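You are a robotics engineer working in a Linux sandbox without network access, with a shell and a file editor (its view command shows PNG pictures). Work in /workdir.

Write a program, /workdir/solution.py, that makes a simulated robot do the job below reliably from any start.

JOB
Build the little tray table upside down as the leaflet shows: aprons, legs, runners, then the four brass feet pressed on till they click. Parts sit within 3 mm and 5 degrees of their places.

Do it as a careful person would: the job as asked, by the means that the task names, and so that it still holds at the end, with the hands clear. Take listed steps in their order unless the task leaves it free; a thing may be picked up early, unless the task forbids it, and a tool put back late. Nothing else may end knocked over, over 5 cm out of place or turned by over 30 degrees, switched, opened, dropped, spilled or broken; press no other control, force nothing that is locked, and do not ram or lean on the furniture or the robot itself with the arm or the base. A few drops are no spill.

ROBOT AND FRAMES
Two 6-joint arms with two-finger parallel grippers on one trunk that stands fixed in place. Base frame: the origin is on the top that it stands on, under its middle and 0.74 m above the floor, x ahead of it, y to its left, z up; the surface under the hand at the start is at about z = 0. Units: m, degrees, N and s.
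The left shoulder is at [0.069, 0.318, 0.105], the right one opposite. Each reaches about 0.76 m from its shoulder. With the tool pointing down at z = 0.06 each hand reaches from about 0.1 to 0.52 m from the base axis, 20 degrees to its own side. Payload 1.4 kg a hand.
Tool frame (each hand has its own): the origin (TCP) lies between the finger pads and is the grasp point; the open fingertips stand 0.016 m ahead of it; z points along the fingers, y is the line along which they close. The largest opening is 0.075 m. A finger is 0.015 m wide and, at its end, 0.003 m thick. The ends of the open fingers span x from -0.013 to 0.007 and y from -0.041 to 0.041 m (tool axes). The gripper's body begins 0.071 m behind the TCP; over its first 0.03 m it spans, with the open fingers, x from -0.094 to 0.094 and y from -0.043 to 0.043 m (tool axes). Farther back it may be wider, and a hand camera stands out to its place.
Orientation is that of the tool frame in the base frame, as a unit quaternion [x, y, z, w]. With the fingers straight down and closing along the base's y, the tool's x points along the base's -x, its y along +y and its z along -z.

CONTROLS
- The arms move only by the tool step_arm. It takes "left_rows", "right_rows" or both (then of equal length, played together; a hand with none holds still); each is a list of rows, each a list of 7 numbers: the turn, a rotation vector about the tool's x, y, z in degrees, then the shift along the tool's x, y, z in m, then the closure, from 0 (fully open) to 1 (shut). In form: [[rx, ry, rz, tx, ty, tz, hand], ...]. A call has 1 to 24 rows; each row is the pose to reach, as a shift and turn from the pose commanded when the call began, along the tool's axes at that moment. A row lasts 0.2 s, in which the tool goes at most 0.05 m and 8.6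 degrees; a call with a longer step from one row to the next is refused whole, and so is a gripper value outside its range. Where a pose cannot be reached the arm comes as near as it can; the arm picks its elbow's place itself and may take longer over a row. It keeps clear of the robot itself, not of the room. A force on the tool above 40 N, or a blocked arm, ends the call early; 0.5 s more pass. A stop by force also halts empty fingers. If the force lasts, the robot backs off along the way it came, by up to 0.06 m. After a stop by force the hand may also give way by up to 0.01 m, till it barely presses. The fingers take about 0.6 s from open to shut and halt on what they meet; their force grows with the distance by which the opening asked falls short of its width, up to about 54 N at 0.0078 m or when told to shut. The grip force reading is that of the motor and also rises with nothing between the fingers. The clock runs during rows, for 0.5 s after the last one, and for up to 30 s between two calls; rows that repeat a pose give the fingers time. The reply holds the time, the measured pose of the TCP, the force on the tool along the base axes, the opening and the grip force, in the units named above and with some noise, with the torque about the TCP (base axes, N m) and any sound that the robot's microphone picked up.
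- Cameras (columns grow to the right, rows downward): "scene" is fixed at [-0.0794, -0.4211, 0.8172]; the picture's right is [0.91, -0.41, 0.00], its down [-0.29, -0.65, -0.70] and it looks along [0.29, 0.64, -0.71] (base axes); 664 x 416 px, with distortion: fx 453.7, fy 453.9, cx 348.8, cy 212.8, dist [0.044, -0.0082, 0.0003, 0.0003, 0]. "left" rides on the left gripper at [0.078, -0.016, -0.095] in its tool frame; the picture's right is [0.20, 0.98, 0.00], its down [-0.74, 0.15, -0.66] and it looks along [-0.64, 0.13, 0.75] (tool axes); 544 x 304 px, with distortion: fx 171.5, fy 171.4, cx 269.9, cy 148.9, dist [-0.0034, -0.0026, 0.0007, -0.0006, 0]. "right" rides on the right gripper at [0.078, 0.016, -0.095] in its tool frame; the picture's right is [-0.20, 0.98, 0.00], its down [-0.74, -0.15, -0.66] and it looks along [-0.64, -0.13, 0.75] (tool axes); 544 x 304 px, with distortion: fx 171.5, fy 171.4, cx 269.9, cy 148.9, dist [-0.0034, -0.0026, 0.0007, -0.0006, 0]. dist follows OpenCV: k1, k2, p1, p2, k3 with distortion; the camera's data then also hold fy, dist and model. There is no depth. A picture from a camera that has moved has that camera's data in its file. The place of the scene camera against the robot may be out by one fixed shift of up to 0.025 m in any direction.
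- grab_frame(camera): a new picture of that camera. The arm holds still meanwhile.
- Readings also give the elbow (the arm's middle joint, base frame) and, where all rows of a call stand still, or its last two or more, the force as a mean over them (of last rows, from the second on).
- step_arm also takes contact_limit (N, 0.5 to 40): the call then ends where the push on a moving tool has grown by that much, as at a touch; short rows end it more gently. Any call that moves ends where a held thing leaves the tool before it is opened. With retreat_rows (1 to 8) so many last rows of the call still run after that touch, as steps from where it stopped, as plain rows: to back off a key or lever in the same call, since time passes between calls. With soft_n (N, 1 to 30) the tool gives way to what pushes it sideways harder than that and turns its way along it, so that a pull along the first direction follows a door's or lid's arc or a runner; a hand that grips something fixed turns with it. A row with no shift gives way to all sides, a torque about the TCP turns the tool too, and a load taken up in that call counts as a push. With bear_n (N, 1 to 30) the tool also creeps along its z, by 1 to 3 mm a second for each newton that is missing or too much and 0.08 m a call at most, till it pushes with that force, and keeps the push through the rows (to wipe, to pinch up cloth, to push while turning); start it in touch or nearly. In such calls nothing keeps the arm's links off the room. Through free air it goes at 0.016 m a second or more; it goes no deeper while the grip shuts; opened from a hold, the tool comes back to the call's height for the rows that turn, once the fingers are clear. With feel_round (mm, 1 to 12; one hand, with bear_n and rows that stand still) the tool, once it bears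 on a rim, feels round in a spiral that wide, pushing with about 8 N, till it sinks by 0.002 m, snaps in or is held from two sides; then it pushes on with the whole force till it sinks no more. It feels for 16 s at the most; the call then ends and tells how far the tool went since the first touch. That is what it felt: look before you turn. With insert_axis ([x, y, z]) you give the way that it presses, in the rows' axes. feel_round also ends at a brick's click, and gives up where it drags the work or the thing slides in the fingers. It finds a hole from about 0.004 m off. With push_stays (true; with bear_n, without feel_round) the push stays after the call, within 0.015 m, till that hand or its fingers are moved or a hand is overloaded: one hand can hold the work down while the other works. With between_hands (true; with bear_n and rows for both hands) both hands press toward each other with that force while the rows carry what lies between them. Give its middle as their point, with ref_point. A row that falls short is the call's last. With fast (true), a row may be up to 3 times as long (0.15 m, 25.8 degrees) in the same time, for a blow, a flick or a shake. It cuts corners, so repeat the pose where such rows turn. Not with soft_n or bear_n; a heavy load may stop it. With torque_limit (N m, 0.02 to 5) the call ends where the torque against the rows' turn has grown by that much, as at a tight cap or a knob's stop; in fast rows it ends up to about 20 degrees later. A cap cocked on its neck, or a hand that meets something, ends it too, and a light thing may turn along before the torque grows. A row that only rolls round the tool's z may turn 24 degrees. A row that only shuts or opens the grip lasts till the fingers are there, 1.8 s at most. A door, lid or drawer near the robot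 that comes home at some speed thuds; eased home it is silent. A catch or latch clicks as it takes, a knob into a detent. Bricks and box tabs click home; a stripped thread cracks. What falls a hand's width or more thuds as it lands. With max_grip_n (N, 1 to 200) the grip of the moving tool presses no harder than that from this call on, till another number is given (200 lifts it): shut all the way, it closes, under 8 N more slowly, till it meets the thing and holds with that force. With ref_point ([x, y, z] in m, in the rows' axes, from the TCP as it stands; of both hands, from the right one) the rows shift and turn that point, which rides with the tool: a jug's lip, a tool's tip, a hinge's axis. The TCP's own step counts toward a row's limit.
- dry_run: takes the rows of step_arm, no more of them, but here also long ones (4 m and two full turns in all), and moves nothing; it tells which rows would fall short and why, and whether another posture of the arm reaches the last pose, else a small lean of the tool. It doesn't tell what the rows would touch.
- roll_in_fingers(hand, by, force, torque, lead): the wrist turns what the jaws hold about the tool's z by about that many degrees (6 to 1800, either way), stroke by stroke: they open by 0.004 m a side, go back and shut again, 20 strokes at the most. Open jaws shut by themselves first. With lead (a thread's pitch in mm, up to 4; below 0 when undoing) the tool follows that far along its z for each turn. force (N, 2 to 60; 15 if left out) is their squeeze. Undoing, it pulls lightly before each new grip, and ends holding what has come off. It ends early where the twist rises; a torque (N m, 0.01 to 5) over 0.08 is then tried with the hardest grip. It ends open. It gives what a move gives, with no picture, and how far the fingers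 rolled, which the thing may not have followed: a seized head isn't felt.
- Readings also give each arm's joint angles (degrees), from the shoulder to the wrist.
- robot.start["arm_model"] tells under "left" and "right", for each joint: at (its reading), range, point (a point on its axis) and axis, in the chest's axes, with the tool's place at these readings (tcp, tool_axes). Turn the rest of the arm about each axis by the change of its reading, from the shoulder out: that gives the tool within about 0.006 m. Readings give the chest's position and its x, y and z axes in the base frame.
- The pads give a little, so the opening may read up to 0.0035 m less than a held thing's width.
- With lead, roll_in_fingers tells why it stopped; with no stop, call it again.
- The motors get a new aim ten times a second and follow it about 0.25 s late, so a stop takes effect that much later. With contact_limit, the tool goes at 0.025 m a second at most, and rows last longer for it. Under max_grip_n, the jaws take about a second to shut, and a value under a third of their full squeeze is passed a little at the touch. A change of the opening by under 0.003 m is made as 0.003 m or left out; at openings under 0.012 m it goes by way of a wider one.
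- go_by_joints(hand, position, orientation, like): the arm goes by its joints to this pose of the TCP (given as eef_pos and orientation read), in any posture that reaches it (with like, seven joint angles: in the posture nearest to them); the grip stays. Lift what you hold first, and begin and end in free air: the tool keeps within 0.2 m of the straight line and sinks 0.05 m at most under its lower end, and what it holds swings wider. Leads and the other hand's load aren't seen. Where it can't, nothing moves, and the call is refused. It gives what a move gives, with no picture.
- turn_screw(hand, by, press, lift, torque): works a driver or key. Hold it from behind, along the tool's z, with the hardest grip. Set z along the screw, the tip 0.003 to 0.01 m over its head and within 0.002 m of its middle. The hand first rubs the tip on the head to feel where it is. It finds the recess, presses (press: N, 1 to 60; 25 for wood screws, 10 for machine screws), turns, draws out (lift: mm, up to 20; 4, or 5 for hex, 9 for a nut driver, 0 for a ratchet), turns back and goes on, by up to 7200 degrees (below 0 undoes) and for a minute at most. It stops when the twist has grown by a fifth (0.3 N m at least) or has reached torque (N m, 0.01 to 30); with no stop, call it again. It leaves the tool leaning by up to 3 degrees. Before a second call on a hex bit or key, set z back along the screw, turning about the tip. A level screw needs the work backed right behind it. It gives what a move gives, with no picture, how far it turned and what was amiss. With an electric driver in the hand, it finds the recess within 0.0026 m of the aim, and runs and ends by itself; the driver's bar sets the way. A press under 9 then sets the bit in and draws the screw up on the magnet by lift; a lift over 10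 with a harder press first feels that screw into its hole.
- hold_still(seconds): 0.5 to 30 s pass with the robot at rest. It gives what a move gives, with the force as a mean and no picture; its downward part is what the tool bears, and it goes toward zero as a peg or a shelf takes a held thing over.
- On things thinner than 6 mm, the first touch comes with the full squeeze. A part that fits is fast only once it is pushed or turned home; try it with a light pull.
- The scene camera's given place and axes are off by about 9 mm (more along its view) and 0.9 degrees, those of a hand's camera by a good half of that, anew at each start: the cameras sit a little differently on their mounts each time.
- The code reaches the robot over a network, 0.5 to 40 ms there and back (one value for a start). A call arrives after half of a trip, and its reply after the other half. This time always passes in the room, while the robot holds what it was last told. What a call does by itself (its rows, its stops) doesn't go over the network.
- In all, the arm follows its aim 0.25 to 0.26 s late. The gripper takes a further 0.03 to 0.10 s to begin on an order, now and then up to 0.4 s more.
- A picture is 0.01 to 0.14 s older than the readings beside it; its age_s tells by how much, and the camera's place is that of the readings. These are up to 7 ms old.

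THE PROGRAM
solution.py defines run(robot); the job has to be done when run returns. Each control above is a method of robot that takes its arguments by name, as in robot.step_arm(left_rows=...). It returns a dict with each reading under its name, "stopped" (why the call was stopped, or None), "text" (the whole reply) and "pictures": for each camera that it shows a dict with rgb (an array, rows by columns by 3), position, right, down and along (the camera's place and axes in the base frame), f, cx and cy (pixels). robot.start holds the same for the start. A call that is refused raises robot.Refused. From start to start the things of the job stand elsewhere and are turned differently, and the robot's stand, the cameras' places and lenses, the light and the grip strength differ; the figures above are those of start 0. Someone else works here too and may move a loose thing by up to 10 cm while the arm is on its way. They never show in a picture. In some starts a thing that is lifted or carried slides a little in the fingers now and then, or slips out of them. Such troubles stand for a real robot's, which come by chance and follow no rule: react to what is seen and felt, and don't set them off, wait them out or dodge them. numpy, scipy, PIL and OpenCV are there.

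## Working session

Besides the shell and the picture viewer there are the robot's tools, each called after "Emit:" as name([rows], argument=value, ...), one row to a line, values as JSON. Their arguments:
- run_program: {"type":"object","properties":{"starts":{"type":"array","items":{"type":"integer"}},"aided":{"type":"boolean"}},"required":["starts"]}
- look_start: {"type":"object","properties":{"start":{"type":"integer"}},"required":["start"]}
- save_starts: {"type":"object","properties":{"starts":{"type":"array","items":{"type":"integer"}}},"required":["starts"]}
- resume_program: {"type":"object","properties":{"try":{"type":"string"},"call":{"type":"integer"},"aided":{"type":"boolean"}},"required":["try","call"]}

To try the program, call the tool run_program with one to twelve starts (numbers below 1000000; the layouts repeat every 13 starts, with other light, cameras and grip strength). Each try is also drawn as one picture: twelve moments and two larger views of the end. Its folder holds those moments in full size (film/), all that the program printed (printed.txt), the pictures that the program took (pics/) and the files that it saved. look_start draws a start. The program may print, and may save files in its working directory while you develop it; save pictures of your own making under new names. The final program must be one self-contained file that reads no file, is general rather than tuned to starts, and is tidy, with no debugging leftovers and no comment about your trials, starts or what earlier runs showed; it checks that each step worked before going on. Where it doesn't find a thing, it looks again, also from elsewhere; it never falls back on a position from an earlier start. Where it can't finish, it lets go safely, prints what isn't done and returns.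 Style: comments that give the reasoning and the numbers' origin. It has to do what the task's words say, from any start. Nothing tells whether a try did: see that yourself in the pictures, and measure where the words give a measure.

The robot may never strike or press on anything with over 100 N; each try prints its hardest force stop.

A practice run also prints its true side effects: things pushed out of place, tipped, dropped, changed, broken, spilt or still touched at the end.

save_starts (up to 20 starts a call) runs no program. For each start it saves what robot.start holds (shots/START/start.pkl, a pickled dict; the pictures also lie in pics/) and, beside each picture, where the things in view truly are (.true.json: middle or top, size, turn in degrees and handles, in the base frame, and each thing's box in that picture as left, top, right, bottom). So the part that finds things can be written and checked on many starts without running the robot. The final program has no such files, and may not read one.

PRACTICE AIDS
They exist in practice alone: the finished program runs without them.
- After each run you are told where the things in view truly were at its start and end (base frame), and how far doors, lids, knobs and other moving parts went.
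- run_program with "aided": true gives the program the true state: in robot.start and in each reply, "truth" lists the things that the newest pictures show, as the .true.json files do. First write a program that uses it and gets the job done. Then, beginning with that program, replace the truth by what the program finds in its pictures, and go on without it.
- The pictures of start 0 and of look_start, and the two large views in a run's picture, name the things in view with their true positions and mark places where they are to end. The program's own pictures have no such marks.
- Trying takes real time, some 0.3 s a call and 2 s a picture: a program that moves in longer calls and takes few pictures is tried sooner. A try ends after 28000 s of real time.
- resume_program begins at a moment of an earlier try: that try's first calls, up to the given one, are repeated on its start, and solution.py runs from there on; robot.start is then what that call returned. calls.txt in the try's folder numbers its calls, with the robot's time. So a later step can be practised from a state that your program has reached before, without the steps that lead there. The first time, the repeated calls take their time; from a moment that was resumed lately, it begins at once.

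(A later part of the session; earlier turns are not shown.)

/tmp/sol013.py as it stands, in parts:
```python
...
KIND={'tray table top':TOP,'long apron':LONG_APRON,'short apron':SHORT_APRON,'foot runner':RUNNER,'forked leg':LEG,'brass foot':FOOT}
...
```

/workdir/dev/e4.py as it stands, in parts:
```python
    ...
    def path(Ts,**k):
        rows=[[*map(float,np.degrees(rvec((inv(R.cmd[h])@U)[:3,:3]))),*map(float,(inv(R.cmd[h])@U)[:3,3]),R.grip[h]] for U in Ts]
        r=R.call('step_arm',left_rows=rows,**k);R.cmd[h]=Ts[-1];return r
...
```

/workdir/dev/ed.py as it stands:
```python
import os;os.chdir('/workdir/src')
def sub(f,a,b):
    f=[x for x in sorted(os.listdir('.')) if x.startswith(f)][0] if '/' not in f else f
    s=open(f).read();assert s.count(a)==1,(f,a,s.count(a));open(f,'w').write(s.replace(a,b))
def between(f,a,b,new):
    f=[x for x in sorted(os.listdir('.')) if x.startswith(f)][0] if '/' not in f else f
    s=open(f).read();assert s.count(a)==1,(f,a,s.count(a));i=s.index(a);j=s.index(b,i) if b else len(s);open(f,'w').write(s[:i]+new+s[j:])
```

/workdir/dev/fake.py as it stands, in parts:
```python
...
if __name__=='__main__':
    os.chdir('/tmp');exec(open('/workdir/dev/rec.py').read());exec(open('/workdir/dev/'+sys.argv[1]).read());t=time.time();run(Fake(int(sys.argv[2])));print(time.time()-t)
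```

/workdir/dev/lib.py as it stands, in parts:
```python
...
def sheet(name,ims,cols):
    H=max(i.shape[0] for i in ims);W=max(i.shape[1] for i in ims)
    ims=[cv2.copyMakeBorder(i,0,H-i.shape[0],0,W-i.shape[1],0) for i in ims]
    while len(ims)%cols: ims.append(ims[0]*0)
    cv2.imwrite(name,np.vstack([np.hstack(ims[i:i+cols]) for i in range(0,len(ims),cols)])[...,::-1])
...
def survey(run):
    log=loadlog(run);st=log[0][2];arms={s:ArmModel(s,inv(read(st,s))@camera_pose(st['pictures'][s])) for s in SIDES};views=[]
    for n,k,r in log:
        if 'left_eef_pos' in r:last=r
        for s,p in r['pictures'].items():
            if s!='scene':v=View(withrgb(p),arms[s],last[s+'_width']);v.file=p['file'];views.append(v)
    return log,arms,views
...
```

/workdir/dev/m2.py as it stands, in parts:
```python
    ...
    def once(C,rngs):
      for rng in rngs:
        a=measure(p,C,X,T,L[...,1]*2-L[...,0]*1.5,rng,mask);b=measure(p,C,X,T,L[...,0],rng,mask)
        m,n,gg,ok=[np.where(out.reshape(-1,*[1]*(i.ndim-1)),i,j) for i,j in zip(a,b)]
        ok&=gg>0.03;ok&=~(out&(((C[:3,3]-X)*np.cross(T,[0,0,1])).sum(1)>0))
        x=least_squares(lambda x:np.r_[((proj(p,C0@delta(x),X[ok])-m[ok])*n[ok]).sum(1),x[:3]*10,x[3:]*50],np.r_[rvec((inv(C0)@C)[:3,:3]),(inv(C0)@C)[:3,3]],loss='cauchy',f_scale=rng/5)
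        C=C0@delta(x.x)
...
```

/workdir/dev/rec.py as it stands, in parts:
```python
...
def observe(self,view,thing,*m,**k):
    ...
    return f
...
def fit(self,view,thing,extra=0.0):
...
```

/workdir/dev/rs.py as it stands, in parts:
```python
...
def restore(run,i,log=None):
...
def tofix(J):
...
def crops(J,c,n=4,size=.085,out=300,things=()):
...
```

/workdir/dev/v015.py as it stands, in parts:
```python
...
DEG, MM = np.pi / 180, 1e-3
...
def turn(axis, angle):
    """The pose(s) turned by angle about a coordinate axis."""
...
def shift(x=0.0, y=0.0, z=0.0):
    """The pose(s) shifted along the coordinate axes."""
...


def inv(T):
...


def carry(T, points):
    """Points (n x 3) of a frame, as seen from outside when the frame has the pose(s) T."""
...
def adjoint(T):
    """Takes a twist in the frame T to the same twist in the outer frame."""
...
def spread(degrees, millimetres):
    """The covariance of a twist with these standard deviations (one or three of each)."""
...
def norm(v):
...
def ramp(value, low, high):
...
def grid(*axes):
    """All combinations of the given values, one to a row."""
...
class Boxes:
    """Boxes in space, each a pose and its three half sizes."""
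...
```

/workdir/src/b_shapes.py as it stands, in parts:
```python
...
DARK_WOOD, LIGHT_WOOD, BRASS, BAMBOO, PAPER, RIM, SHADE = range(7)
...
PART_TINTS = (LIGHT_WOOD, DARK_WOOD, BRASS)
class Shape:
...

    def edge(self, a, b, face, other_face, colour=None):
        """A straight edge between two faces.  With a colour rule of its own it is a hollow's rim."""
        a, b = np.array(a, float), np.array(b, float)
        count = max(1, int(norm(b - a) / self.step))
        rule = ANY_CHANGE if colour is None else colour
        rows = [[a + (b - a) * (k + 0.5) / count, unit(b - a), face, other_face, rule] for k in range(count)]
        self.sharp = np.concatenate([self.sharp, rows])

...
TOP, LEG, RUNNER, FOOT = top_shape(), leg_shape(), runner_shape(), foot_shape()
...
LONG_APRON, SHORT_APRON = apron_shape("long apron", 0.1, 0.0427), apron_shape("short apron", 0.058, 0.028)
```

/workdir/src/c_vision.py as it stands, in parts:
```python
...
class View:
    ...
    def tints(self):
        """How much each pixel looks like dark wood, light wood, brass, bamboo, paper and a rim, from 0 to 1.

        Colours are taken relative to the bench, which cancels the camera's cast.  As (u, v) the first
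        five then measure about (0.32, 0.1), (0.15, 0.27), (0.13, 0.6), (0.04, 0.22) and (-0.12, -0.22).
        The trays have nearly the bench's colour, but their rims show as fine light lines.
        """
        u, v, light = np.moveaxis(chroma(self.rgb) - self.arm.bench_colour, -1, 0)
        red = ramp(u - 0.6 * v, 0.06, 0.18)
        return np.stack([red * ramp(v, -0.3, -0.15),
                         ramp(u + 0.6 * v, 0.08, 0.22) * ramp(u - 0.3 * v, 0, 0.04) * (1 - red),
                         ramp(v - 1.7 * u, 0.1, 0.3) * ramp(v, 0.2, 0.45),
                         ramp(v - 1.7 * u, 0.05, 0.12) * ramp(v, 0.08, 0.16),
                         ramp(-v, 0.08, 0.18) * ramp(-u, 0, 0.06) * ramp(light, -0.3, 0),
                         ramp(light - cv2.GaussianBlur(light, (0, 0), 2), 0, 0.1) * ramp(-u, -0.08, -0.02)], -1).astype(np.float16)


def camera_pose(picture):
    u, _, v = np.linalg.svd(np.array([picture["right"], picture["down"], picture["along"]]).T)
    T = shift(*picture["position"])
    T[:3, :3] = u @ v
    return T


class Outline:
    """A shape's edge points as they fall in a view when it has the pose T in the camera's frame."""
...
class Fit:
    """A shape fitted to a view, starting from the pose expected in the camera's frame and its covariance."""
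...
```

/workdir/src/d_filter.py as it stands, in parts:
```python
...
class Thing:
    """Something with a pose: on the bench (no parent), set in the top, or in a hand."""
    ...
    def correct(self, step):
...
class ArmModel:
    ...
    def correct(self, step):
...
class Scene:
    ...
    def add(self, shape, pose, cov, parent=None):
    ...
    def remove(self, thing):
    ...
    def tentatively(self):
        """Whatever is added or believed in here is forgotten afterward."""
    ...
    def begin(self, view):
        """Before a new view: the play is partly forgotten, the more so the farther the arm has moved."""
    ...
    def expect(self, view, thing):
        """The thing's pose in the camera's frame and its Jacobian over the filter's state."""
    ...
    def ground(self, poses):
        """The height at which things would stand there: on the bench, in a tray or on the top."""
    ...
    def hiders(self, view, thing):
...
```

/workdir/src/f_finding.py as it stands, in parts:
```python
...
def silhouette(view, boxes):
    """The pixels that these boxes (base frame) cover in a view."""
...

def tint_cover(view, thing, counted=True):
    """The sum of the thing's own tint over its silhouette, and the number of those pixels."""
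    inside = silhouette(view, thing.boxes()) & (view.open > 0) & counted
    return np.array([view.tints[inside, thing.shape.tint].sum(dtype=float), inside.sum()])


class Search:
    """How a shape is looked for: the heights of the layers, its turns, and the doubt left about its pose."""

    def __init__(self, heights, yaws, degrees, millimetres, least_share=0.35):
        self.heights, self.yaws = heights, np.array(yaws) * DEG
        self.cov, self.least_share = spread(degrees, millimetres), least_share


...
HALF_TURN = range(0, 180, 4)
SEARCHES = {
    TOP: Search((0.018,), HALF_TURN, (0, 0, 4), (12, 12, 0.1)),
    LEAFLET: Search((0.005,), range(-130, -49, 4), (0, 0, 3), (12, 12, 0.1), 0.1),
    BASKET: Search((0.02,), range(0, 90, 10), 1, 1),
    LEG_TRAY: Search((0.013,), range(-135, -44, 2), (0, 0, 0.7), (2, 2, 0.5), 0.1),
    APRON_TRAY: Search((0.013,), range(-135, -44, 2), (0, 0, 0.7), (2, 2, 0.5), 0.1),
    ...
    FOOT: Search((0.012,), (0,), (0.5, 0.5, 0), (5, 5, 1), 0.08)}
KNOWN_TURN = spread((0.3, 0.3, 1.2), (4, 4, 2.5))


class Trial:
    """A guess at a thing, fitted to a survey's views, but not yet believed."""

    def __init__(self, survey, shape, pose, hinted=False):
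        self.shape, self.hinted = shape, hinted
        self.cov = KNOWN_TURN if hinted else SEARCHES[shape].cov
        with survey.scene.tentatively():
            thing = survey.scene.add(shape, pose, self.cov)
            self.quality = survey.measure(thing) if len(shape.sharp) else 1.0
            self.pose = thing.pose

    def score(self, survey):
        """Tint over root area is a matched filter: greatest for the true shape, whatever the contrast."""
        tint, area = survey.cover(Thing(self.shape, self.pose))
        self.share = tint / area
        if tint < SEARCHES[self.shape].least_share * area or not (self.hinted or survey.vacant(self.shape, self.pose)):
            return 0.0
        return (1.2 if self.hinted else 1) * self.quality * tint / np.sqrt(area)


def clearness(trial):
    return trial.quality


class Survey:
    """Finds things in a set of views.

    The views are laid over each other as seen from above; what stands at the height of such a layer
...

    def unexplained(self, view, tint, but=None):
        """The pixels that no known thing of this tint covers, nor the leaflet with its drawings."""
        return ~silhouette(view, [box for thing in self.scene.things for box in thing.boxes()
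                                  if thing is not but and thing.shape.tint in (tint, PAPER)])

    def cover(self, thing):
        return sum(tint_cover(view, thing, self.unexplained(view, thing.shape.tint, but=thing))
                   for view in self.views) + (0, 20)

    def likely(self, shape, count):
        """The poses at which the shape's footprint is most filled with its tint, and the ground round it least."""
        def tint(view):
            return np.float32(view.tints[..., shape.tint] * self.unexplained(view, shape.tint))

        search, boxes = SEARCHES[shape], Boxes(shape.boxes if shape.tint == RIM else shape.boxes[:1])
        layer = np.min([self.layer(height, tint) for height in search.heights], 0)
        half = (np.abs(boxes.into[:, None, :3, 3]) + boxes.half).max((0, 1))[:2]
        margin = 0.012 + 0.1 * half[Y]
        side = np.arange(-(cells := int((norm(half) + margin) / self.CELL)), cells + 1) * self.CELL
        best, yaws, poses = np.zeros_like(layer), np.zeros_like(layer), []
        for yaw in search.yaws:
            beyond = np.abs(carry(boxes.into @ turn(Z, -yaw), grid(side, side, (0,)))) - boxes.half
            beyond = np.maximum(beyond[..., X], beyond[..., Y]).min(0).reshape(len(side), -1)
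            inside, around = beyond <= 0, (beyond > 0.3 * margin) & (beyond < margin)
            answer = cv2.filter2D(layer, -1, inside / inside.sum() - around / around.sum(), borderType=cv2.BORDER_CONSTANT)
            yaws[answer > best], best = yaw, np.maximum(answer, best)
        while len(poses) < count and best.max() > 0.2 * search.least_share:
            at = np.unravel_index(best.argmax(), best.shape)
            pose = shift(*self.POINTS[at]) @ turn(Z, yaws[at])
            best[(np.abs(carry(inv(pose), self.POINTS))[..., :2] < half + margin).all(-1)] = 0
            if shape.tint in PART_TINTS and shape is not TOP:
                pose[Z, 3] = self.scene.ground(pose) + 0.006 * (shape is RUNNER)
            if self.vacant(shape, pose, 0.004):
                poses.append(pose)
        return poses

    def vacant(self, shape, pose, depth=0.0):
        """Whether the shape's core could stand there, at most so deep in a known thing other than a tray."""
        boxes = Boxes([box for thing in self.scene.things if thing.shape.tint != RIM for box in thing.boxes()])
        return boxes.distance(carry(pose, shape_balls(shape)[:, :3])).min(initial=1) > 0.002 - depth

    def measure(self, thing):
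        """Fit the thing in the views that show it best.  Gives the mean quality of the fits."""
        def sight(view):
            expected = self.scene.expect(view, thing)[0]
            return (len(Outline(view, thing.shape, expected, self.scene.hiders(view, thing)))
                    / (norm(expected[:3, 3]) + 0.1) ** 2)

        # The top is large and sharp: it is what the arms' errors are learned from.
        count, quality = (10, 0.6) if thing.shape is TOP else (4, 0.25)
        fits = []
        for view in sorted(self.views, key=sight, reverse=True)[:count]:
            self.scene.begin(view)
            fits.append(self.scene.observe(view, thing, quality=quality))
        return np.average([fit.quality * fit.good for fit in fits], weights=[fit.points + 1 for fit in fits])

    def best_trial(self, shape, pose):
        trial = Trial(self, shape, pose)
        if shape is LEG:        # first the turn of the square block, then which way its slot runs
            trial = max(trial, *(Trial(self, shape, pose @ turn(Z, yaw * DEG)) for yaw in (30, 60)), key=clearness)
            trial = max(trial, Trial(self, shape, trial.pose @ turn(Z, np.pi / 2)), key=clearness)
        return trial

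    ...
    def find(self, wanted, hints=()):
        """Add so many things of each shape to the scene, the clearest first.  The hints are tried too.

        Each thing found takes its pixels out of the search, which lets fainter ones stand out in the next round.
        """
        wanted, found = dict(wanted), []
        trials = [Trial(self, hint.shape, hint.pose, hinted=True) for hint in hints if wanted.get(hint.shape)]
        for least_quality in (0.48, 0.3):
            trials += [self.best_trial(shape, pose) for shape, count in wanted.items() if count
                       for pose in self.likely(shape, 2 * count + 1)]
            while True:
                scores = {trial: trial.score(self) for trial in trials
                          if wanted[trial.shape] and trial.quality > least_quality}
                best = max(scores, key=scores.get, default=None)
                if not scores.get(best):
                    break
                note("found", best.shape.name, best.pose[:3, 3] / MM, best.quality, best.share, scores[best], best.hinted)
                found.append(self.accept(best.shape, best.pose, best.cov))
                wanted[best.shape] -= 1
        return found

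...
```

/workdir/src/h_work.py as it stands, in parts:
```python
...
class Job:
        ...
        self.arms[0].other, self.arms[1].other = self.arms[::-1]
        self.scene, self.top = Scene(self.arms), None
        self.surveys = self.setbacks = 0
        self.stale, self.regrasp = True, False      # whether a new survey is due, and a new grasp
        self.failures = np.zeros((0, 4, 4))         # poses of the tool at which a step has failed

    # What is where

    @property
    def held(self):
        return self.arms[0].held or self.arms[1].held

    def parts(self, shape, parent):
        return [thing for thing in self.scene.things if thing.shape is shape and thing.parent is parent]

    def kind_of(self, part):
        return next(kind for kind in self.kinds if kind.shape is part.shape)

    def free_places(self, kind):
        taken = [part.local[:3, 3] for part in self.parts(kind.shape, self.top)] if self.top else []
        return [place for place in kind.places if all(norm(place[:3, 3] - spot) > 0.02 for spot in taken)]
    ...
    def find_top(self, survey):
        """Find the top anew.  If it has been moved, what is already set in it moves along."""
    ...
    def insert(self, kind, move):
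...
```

View /workdir/pics/a.png

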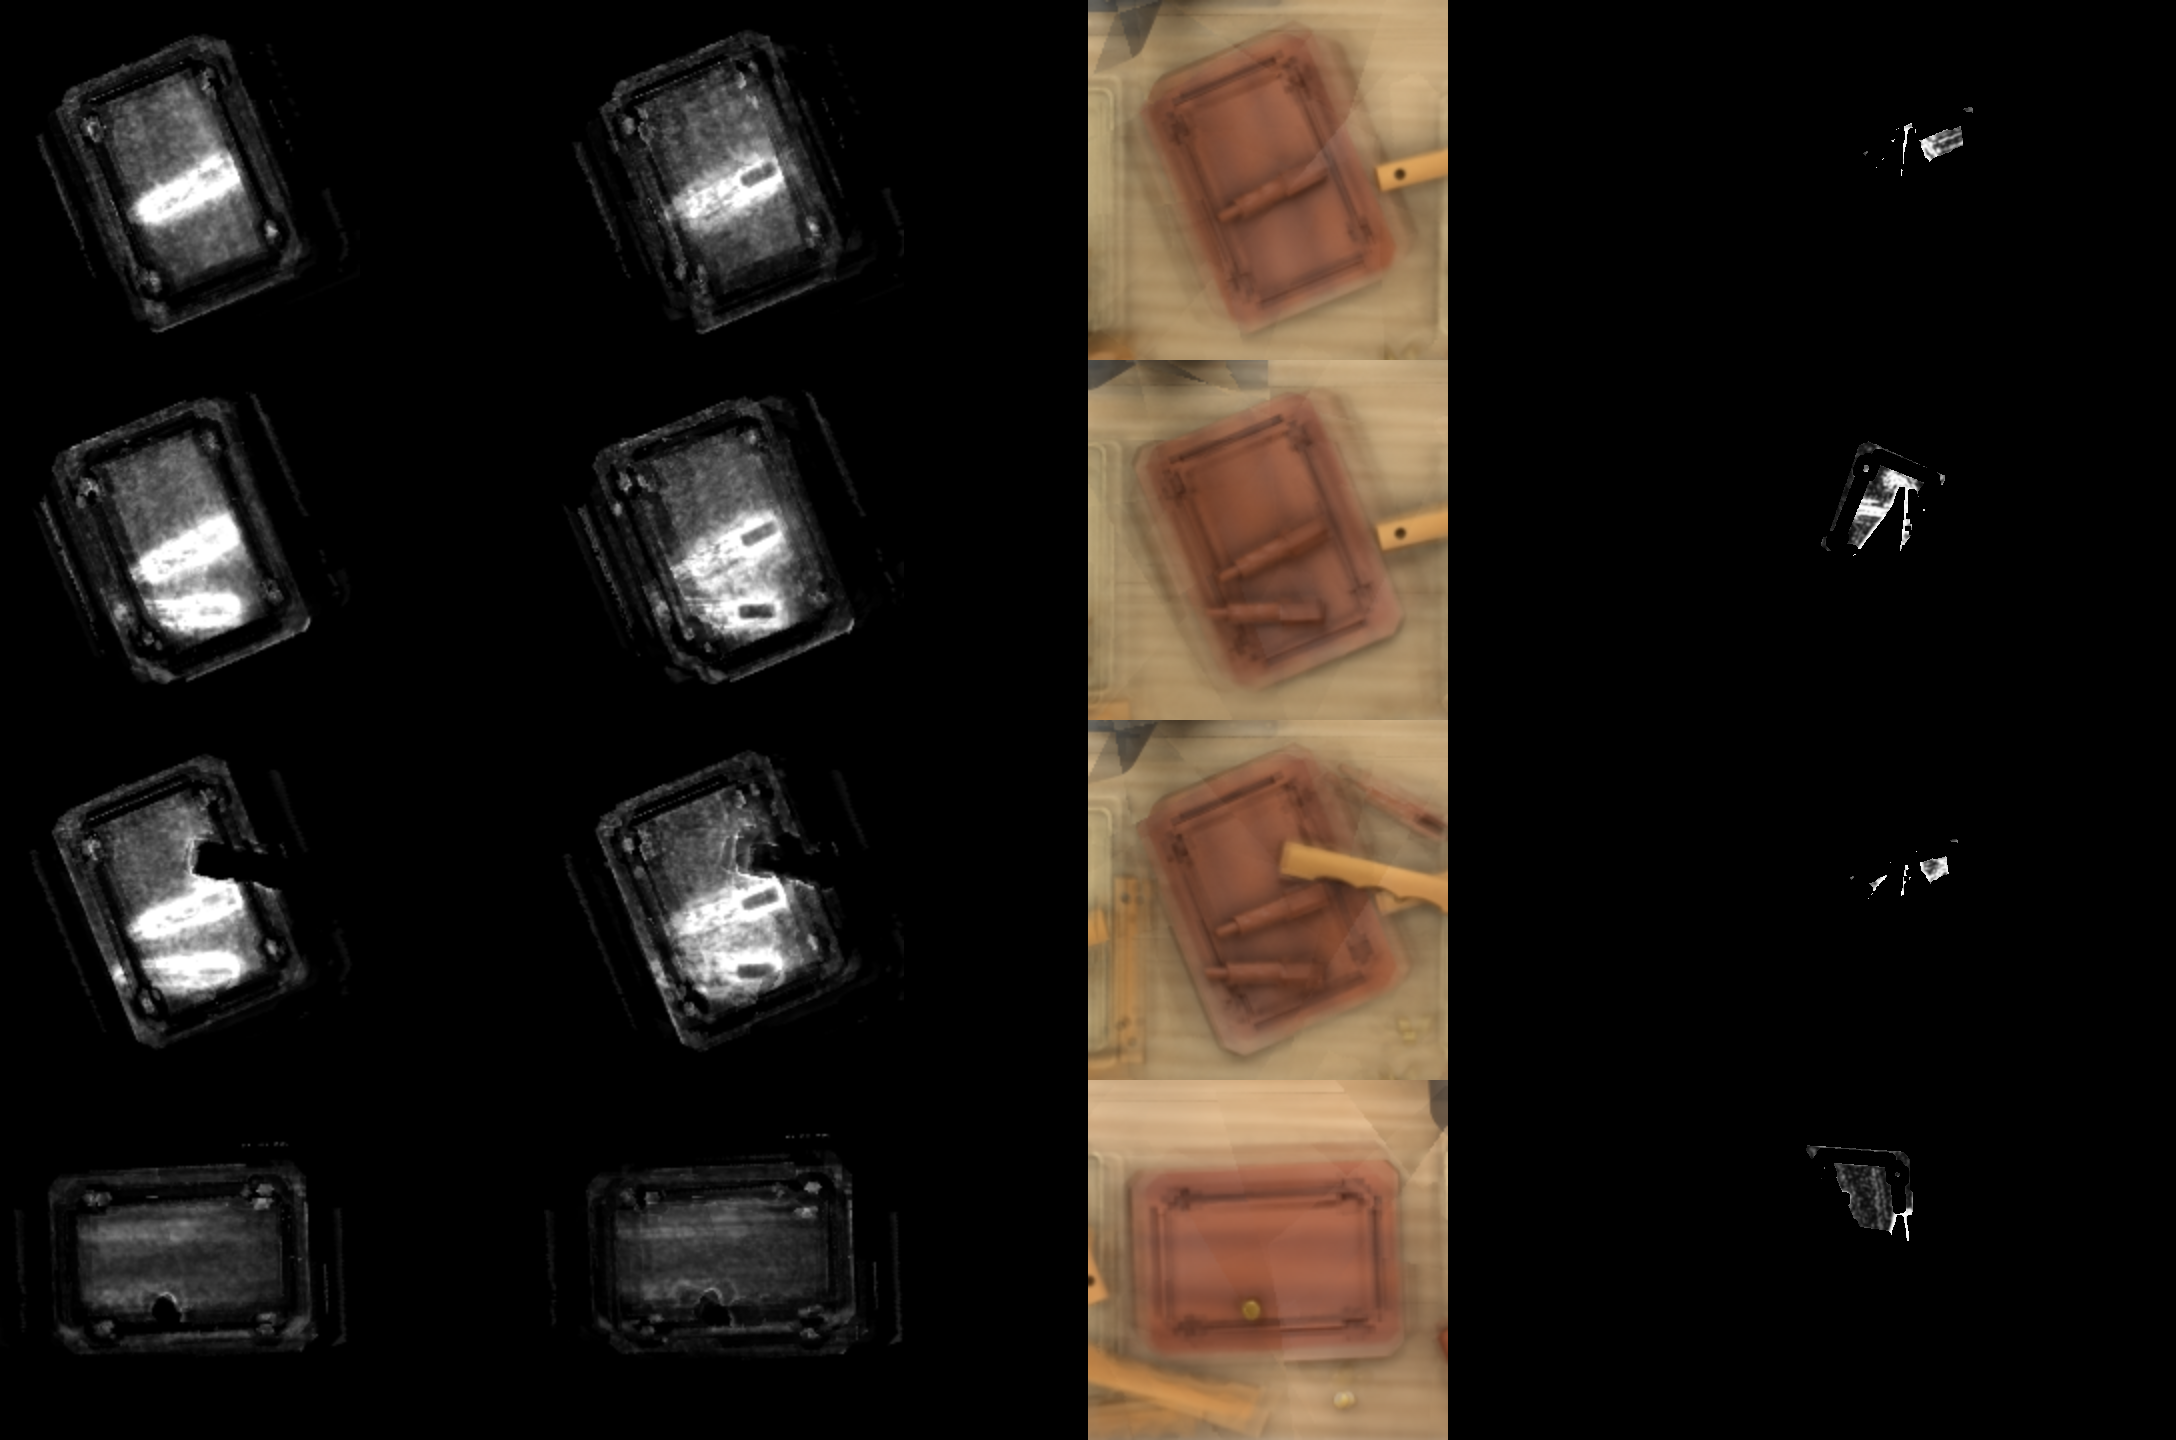

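```bash
cd /workdir/dev && cat > /tmp/p3.py <<'E'
import sys;sys.path.insert(0,'/workdir/dev')
from ed import *
sub('b','''    def edge(self, a, b, face, other_face, colour=None):''','''    @property
    def middle(self):
        return shift(z=max(centre[Z, 3] + half[Z] for centre, half in self.boxes) / 2)

    def edge(self, a, b, face, other_face, colour=None):''')
sub('c','''def camera_pose(picture):''','''def camera_pose(picture):''')
sub('c','''ramp(-u, -0.08, -0.02)], -1).astype(np.float16)
''','''ramp(-u, -0.08, -0.02)], -1).astype(np.float16)

    @functools.cached_property
    def roughness(self):
        """Fine detail within dark wood, from 0 to 1.  Only that sets a leg off from the smooth top."""
        light = np.log(self.rgb[..., 0] + self.rgb[..., 1] + 8)
        detail = np.abs(cv2.GaussianBlur(light, (0, 0), 0.7) - cv2.GaussianBlur(light, (0, 0), 1.6))
        within = cv2.erode(np.uint8(self.tints[..., DARK_WOOD] > 0.1), np.ones((5, 5)))
        return np.float16(within * cv2.GaussianBlur(ramp(detail, 0.005, 0.02), (0, 0), 1))
''')
between('f','def tint_cover','class Search','''def fallen(thing):
    """Whether a part is tipped by over 40 degrees.  A runner is the same either way up."""
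    up = thing.pose[Z, Z]
    return (abs(up) if thing.shape is RUNNER else up) < np.cos(40 * DEG)


def evidence(view, things, shape, lying=False):
    """How much each pixel speaks for a shape, and which pixels count.

    Those don't that these things of the same tint cover, or the leaflet with its drawings.
    """
    tint, alike = view.tints[..., shape.tint], [thing for thing in things if thing.shape.tint in (shape.tint, PAPER)]
    for top in [thing for thing in alike if thing.shape is TOP and lying]:
        tint = np.where(silhouette(view, top.boxes()), view.roughness, tint)
        alike.remove(top)
    return np.float32(tint), (view.open > 0) & ~silhouette(view, [box for thing in alike for box in thing.boxes()])


def tint_cover(view, thing, others=()):
    """The sum of the evidence over the thing's silhouette, and the number of those pixels."""
    tint, counted = evidence(view, others, thing.shape, fallen(thing))
    inside = silhouette(view, thing.boxes()) & counted
    return np.array([tint[inside].sum(), inside.sum()])


''')
between('f','KNOWN_TURN =','def clearness','''KNOWN_TURN = spread((0.3, 0.3, 1.2), (4, 4, 2.5))

# Fallen parts: the half length and half width of what shows from above, and the turns to start from.
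APRON_ROLLS = turn(X, np.array([30, 60, 90, 120, -30, -60, -90, -120]) * DEG)
FALLS = {LONG_APRON: ((0.1, 0.014), APRON_ROLLS), SHORT_APRON: ((0.058, 0.014), APRON_ROLLS),
         RUNNER: ((0.088, 0.01), turn(X, np.arange(0, 180, 45) * DEG)),
         LEG: ((0.055, 0.011), [turn(Y, way * DEG) @ turn(Z, roll * DEG) for way, roll in grid((90, -90), range(0, 180, 45))])}
ANY_WAY = spread((15, 8, 4), (8, 6, 8))         # how far such a start may be off, with x along the part


class Trial:
    """A guess at a thing, fitted to a survey's views, but not yet believed."""

    def __init__(self, survey, shape, pose, cov=None, hinted=False):
        self.shape, self.hinted, self.cov = shape, hinted, SEARCHES[shape].cov if cov is None else cov
        with survey.scene.tentatively():
            thing = survey.scene.add(shape, pose, self.cov)
            self.quality = survey.measure(thing) if len(shape.sharp) else 1.0
            self.pose = thing.pose

    def score(self, survey):
        """Tint over root area is a matched filter: greatest for the true shape, whatever the contrast."""
        tint, area = survey.cover(Thing(self.shape, self.pose))
        self.share = tint / area
        if tint < SEARCHES[self.shape].least_share * area or not (self.hinted or survey.vacant(self.shape, self.pose)):
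            return 0.0
        return (1.2 if self.hinted else 1) * self.quality * tint / np.sqrt(area)


''')
between('f','    def unexplained(self','    def vacant','''    def cover(self, thing):
        others = [other for other in self.scene.things if other is not thing]
        return sum(tint_cover(view, thing, others) for view in self.views) + (0, 20)

    def likely(self, shape, count, lying=False):
        """The poses at which the shape's footprint is most filled with its tint, and the ground round it least."""
        def tint(view):
            return np.multiply(*evidence(view, self.scene.things, shape, lying))

        search, boxes = SEARCHES[shape], Boxes(shape.boxes if shape.tint == RIM else shape.boxes[:1])
        if lying:
            search, boxes = Search((0.025,), HALF_TURN, 0, 0), Boxes([(shift(), (*FALLS[shape][0], 0))])
        layer = np.min([self.layer(height, tint) for height in search.heights], 0)
        half = (np.abs(boxes.into[:, None, :3, 3]) + boxes.half).max((0, 1))[:2]
        margin = 0.012 + 0.1 * half[Y]
        side = np.arange(-(cells := int((norm(half) + margin) / self.CELL)), cells + 1) * self.CELL
        best, yaws, poses = np.zeros_like(layer), np.zeros_like(layer), []
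        for yaw in search.yaws:
            beyond = np.abs(carry(boxes.into @ turn(Z, -yaw), grid(side, side, (0,)))) - boxes.half
            beyond = np.maximum(beyond[..., X], beyond[..., Y]).min(0).reshape(len(side), -1)
            inside, around = beyond <= 0, (beyond > 0.3 * margin) & (beyond < margin)
            answer = cv2.filter2D(layer, -1, inside / inside.sum() - around / around.sum(), borderType=cv2.BORDER_CONSTANT)
            yaws[answer > best], best = yaw, np.maximum(answer, best)
        while len(poses) < count and best.max() > 0.2 * search.least_share:
            at = np.unravel_index(best.argmax(), best.shape)
            pose = shift(*self.POINTS[at]) @ turn(Z, yaws[at])
            best[(np.abs(carry(inv(pose), self.POINTS))[..., :2] < half + margin).all(-1)] = 0
            if shape.tint in PART_TINTS and shape is not TOP:
                pose[Z, 3] = self.scene.ground(pose) + 0.006 * (shape is RUNNER)
            if lying or self.vacant(shape, pose, 0.004):
                poses.append(pose)
        return poses

''')
between('f','    def measure(self, thing)','    def best_trial','''    def outline(self, view, thing):
        return Outline(view, thing.shape, self.scene.expect(view, thing)[0], self.scene.hiders(view, thing))

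    def best_views(self, thing, count):
        def sight(view):
            return len(self.outline(view, thing)) / (norm(self.scene.expect(view, thing)[0][:3, 3]) + 0.1) ** 2

        return sorted(self.views, key=sight, reverse=True)[:count]

    def measure(self, thing):
        """Fit the thing in the views that show it best.  Gives the mean quality of the fits."""
        # The top is large and sharp: it is what the arms' errors are learned from.
        count, quality = (10, 0.6) if thing.shape is TOP else (4, 0.25)
        fits = []
        for view in self.best_views(thing, count):
            self.scene.begin(view)
            fits.append(self.scene.observe(view, thing, quality=quality))
        return np.average([fit.quality * fit.good for fit in fits], weights=[fit.points + 1 for fit in fits])

    def fallen_trials(self, shape, spot):
        """A fallen part may rest on anything.  One view would leave that open, so five are searched at once."""
        rng, trials = np.random.default_rng(0), []
        for height, way in itertools.product((0.012, 0.03), FALLS[shape][1]):
            thing, into = Thing(shape, spot @ shift(z=height) @ way @ inv(shape.middle)), adjoint(shape.middle @ inv(way))
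            views, cov = self.best_views(thing, 5), into @ ANY_WAY @ into.T
            for share in (1, 0.3, 0.1):
                outlines = [self.outline(view, thing) for view in views]
                if sum(map(len, outlines)) > Fit.FEWEST_POINTS:
                    thing.correct(search([outline for outline in outlines if len(outline)], np.zeros(6), share * cov, rng))
            trials.append(Trial(self, shape, thing.pose, 0.05 * cov))
        return trials

''')
sub('f','Trial(self, hint.shape, hint.pose, hinted=True)','Trial(self, hint.shape, hint.pose, KNOWN_TURN, hinted=True)')
E
python /tmp/p3.py
cat > f2.py <<'E'
# fallen trials, one part at a time; what still stands is taken from the old scene
from rs import *
want=sys.argv[1]
ims=[]
for a in sys.argv[2:]:
    if a[0]=='-':continue
    run,i=a.split(':');J=restore(run,int(i));O=Survey(J.scene,J.views);J.find_top(O);F=tofix(J)
    mid=lambda sh,P:(F@P@sh.middle)[:3,3]
    for th in list(J.scene.things):
        if th.parent is None and th.shape in KIND.values() and not any(KIND.get(t['name']) is th.shape and norm(mid(th.shape,th.pose)-t['centre'])<.008 and t.get('tilt',0)<20 for t in J.truth):J.scene.remove(th)
    for shape in FALLS:
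        if want not in shape.name:continue
        T=[t for t in J.truth if KIND.get(t['name']) is shape and not any(th.shape is shape and norm(mid(th.shape,th.pose)-t['centre'])<.008 for th in J.scene.things)]
        if not T:continue
        t0=time.time();spots=O.likely(shape,len(T)+1,True)
        print(a,shape.name,[(t['centre'],t['tilt']) for t in T])
        for spot in spots:
            tr=O.fallen_trials(shape,spot);sc=[t.score(O) for t in tr];order=np.lexsort(([-t.quality for t in tr],-np.array(sc)))
            print('  spot',((F@spot)[:3,3]*1e3).round(),'cpu %.0f'%(time.time()-t0));t0=time.time()
            for k in order[:5 if '-v' in sys.argv else 3]:
                x=tr[k];c=mid(shape,x.pose);t=min(T,key=lambda t:norm(c-t['centre']))
                print('     start',k,'score %.1f q %.2f share %.2f'%(sc[k],x.quality,x.share),'err',((c-t['centre'])*1e3).round(),'tilt %.0f/%d'%(np.arccos(x.pose[2,2])/DEG,t['tilt']),'up',x.pose[2,:3].round(2))
            if sc[order[0]]>0:ims+=crops(J,(tr[order[0]].pose@shape.middle)[:3,3],3,.11 if shape is not LEG else .08,240,[Thing(shape,tr[order[0]].pose)])
if ims:sheet('../pics/a.png',ims,6)
E
python f2.py leg 018_start43:1 018_start43:3 018_start46:3
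```

```text
018_start43:1 leg [([0.286, -0.177, 0.029], 92)]
  spot [ 587. -871.   -0.] cpu 14
     start 4 score 15.7 q 0.55 share 0.61 err [ 299. -724.  -24.] tilt 91/92 up [ 0.88  0.48 -0.01]
     start 9 score 15.6 q 0.51 share 0.64 err [ 319. -722.  -22.] tilt 89/92 up [-0.87  0.49  0.01]
     start 1 score 15.5 q 0.51 share 0.63 err [ 304. -721.  -22.] tilt 91/92 up [-0.89  0.45 -0.02]
  spot [ 193. -143.   18.] cpu 12
     start 10 score 11.7 q 0.16 share 0.64 err [-86.  41.  -3.] tilt 92/92 up [-0.14  0.99 -0.04]
     start 1 score 7.6 q 0.14 share 0.53 err [-94.  37.   8.] tilt 97/92 up [-0.74  0.66 -0.11]
     start 5 score 7.5 q 0.13 share 0.52 err [-90.  40.   9.] tilt 87/92 up [ 0.55 -0.83  0.05]
018_start43:3 leg [([0.286, -0.177, 0.029], 92), ([0.346, -0.184, 0.029], 92), ([0.177, -0.054, 0.011], 92)]
  spot [182. -45.  -0.] cpu 14
     start 12 score 62.3 q 0.69 share 0.78 err [ 1.  1. -1.] tilt 92/92 up [ 1.   -0.01 -0.03]
     start 4 score 62.0 q 0.69 share 0.78 err [ 1.  1. -1.] tilt 92/92 up [ 1.   -0.01 -0.03]
     start 6 score 55.5 q 0.62 share 0.78 err [ 1.  1. -1.] tilt 92/92 up [-0.01 -1.   -0.03]
  spot [ 586. -887.   -0.] cpu 11
     start 12 score 20.3 q 0.52 share 0.68 err [ 236. -725.  -24.] tilt 93/92 up [ 0.93 -0.37 -0.06]
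     start 13 score 19.9 q 0.51 share 0.68 err [ 236. -726.  -25.] tilt 94/92 up [ 0.92 -0.38 -0.07]
     start 5 score 17.9 q 0.45 share 0.68 err [ 247. -726.  -25.] tilt 94/92 up [ 0.91 -0.4  -0.07]
  spot [ 177. -151.   18.] cpu 11
     start 14 score 5.9 q 0.12 share 0.49 err [ -7. -94.  25.] tilt 72/92 up [ 0.62 -0.72  0.31]
     start 3 score 2.4 q 0.06 share 0.41 err [ -2. -92.  26.] tilt 100/92 up [ 0.62  0.77 -0.17]
     start 11 score 2.1 q 0.05 share 0.41 err [ -5. -93.  26.] tilt 98/92 up [ 0.67  0.73 -0.14]
  spot [ 171. -201.   18.] cpu 11
     start 11 score 8.1 q 0.16 share 0.53 err [-119.  -25.   -0.] tilt 83/92 up [0.64 0.76 0.12]
     start 15 score 6.5 q 0.14 share 0.48 err [-124.  -22.   -4.] tilt 86/92 up [-0.78 -0.63  0.06]
     start 10 score 5.6 q 0.15 share 0.40 err [-116.  -20.   14.] tilt 92/92 up [-0.26  0.96 -0.03]
018_start46:3 leg [([0.459, 0.459, 0.018], 103), ([0.415, 0.324, 0.023], 92), ([0.408, 0.411, 0.017], 95)]
  spot [410. 317.   5.] cpu 13
     start 3 score 46.9 q 0.62 share 0.80 err [ 2. -2. -0.] tilt 92/92 up [-0.09  1.   -0.03]
     start 1 score 46.7 q 0.62 share 0.80 err [ 2. -2. -0.] tilt 92/92 up [-0.09  1.   -0.04]
     start 10 score 46.5 q 0.62 share 0.80 err [ 2. -2. -0.] tilt 92/92 up [-0.09  1.   -0.04]
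  spot [ 482. -747.   -0.] cpu 9
     start 8 score 4.4 q 0.19 share 0.78 err [   78. -1082.    -1.] tilt 96/92 up [-0.99 -0.   -0.11]
     start 6 score 4.2 q 0.18 share 0.71 err [   74. -1078.   -15.] tilt 85/92 up [ 0.03 -1.    0.09]
     start 0 score 4.0 q 0.16 share 0.80 err [   75. -1081.   -12.] tilt 81/92 up [-0.99 -0.02  0.16]
  spot [407. 403.   5.] cpu 11
     start 2 score 42.9 q 0.56 share 0.76 err [ 1. -1. -0.] tilt 94/95 up [-0.28  0.96 -0.08]
     start 9 score 42.8 q 0.56 share 0.76 err [ 1. -1. -0.] tilt 94/95 up [-0.28  0.96 -0.08]
     start 1 score 42.8 q 0.56 share 0.76 err [ 1. -1. -0.] tilt 94/95 up [-0.28  0.96 -0.08]
  spot [445. 459.  -0.] cpu 8
     start 6 score 43.4 q 0.67 share 0.76 err [ 3. -1. -1.] tilt 103/103 up [ 0.05 -0.97 -0.23]
     start 14 score 42.9 q 0.66 share 0.76 err [ 3. -1. -1.] tilt 103/103 up [ 0.04 -0.97 -0.23]
     start 12 score 38.4 q 0.59 share 0.76 err [ 3. -1. -1.] tilt 103/103 up [ 0.97  0.02 -0.23]
```

```bash
cd /workdir && ls && wc -l src/* && ls dev runs
```

```text
dev
pics
runs
shots
solution.py
src
start0
   187 src/a_geometry.py
   234 src/b_shapes.py
   202 src/c_vision.py
   234 src/d_filter.py
   273 src/e_motion.py
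   245 src/f_finding.py
    73 src/g_plan.py
   564 src/h_work.py
  2012 total
dev:
L
LL
base.py
build.sh
c1.py
c2.py
c3.py
c4.py
cal.pkl
crop.py
div.py
e1.py
e2.py
e3.py
e4.py
ed.py
f1.py
f2.py
fake.py
k1.py
k2.py
k3.py
k4.py
kin0.py
l1.py
l2.py
lag.npy
legfits.pkl
lib.py
m1.py
m2.py
m3.py
m4.py
m5.py
m6.py
m7.py
meas.pkl
mont.py
multi.py
n1.py
n2.py
n3.py
n4.py
n5.py
n6.py
n7.py
p1.py
p2.py
pl.py
r1.py
r2.py
rec.py
rs.py
s1.py
show.py
slip.py
src015
sv.py
t.py
t1.py
t2.py
t3.py
t4.py
u1.py
u2.py
u3.py
u4.py
u5.py
u6.py
u7.py
u8.py
u9.py
v015.py
v1.py
v2.py
v3.py
v4.py
v5.py
w1.py
w2.py
w3.py
w4.py
w5.py
x1.py
x2.py
x3.py
x4.py
y1.py
y2.py
y3.py
y4.py
y5.py
y6.py
z1.py
z2.py
z3.py
z4.py
z5.py

runs:
002_start2
003_start0
004_start2
005_start1
005_start10
005_start4
006_start1
007_start1
008_start13
008_start14
008_start15
008_start16
008_start17
008_start18
008_start19
008_start20
008_start21
008_start22
008_start24
009_start13
009_start14
009_start15
009_start22
010_start13
010_start22
011_start13
011_start14
011_start15
011_start18
011_start19
011_start22
012_start19
013_start13
013_start14
013_start15
013_start18
013_start19
013_start22
014_start13
014_start22
015_start26
015_start27
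015_start28
015_start29
015_start30
015_start31
015_start32
015_start33
015_start34
015_start36
015_start37
015_start38
016_start40
016_start41
016_start44
016_start45
017_start40
018_start39
018_start42
018_start43
018_start46
```

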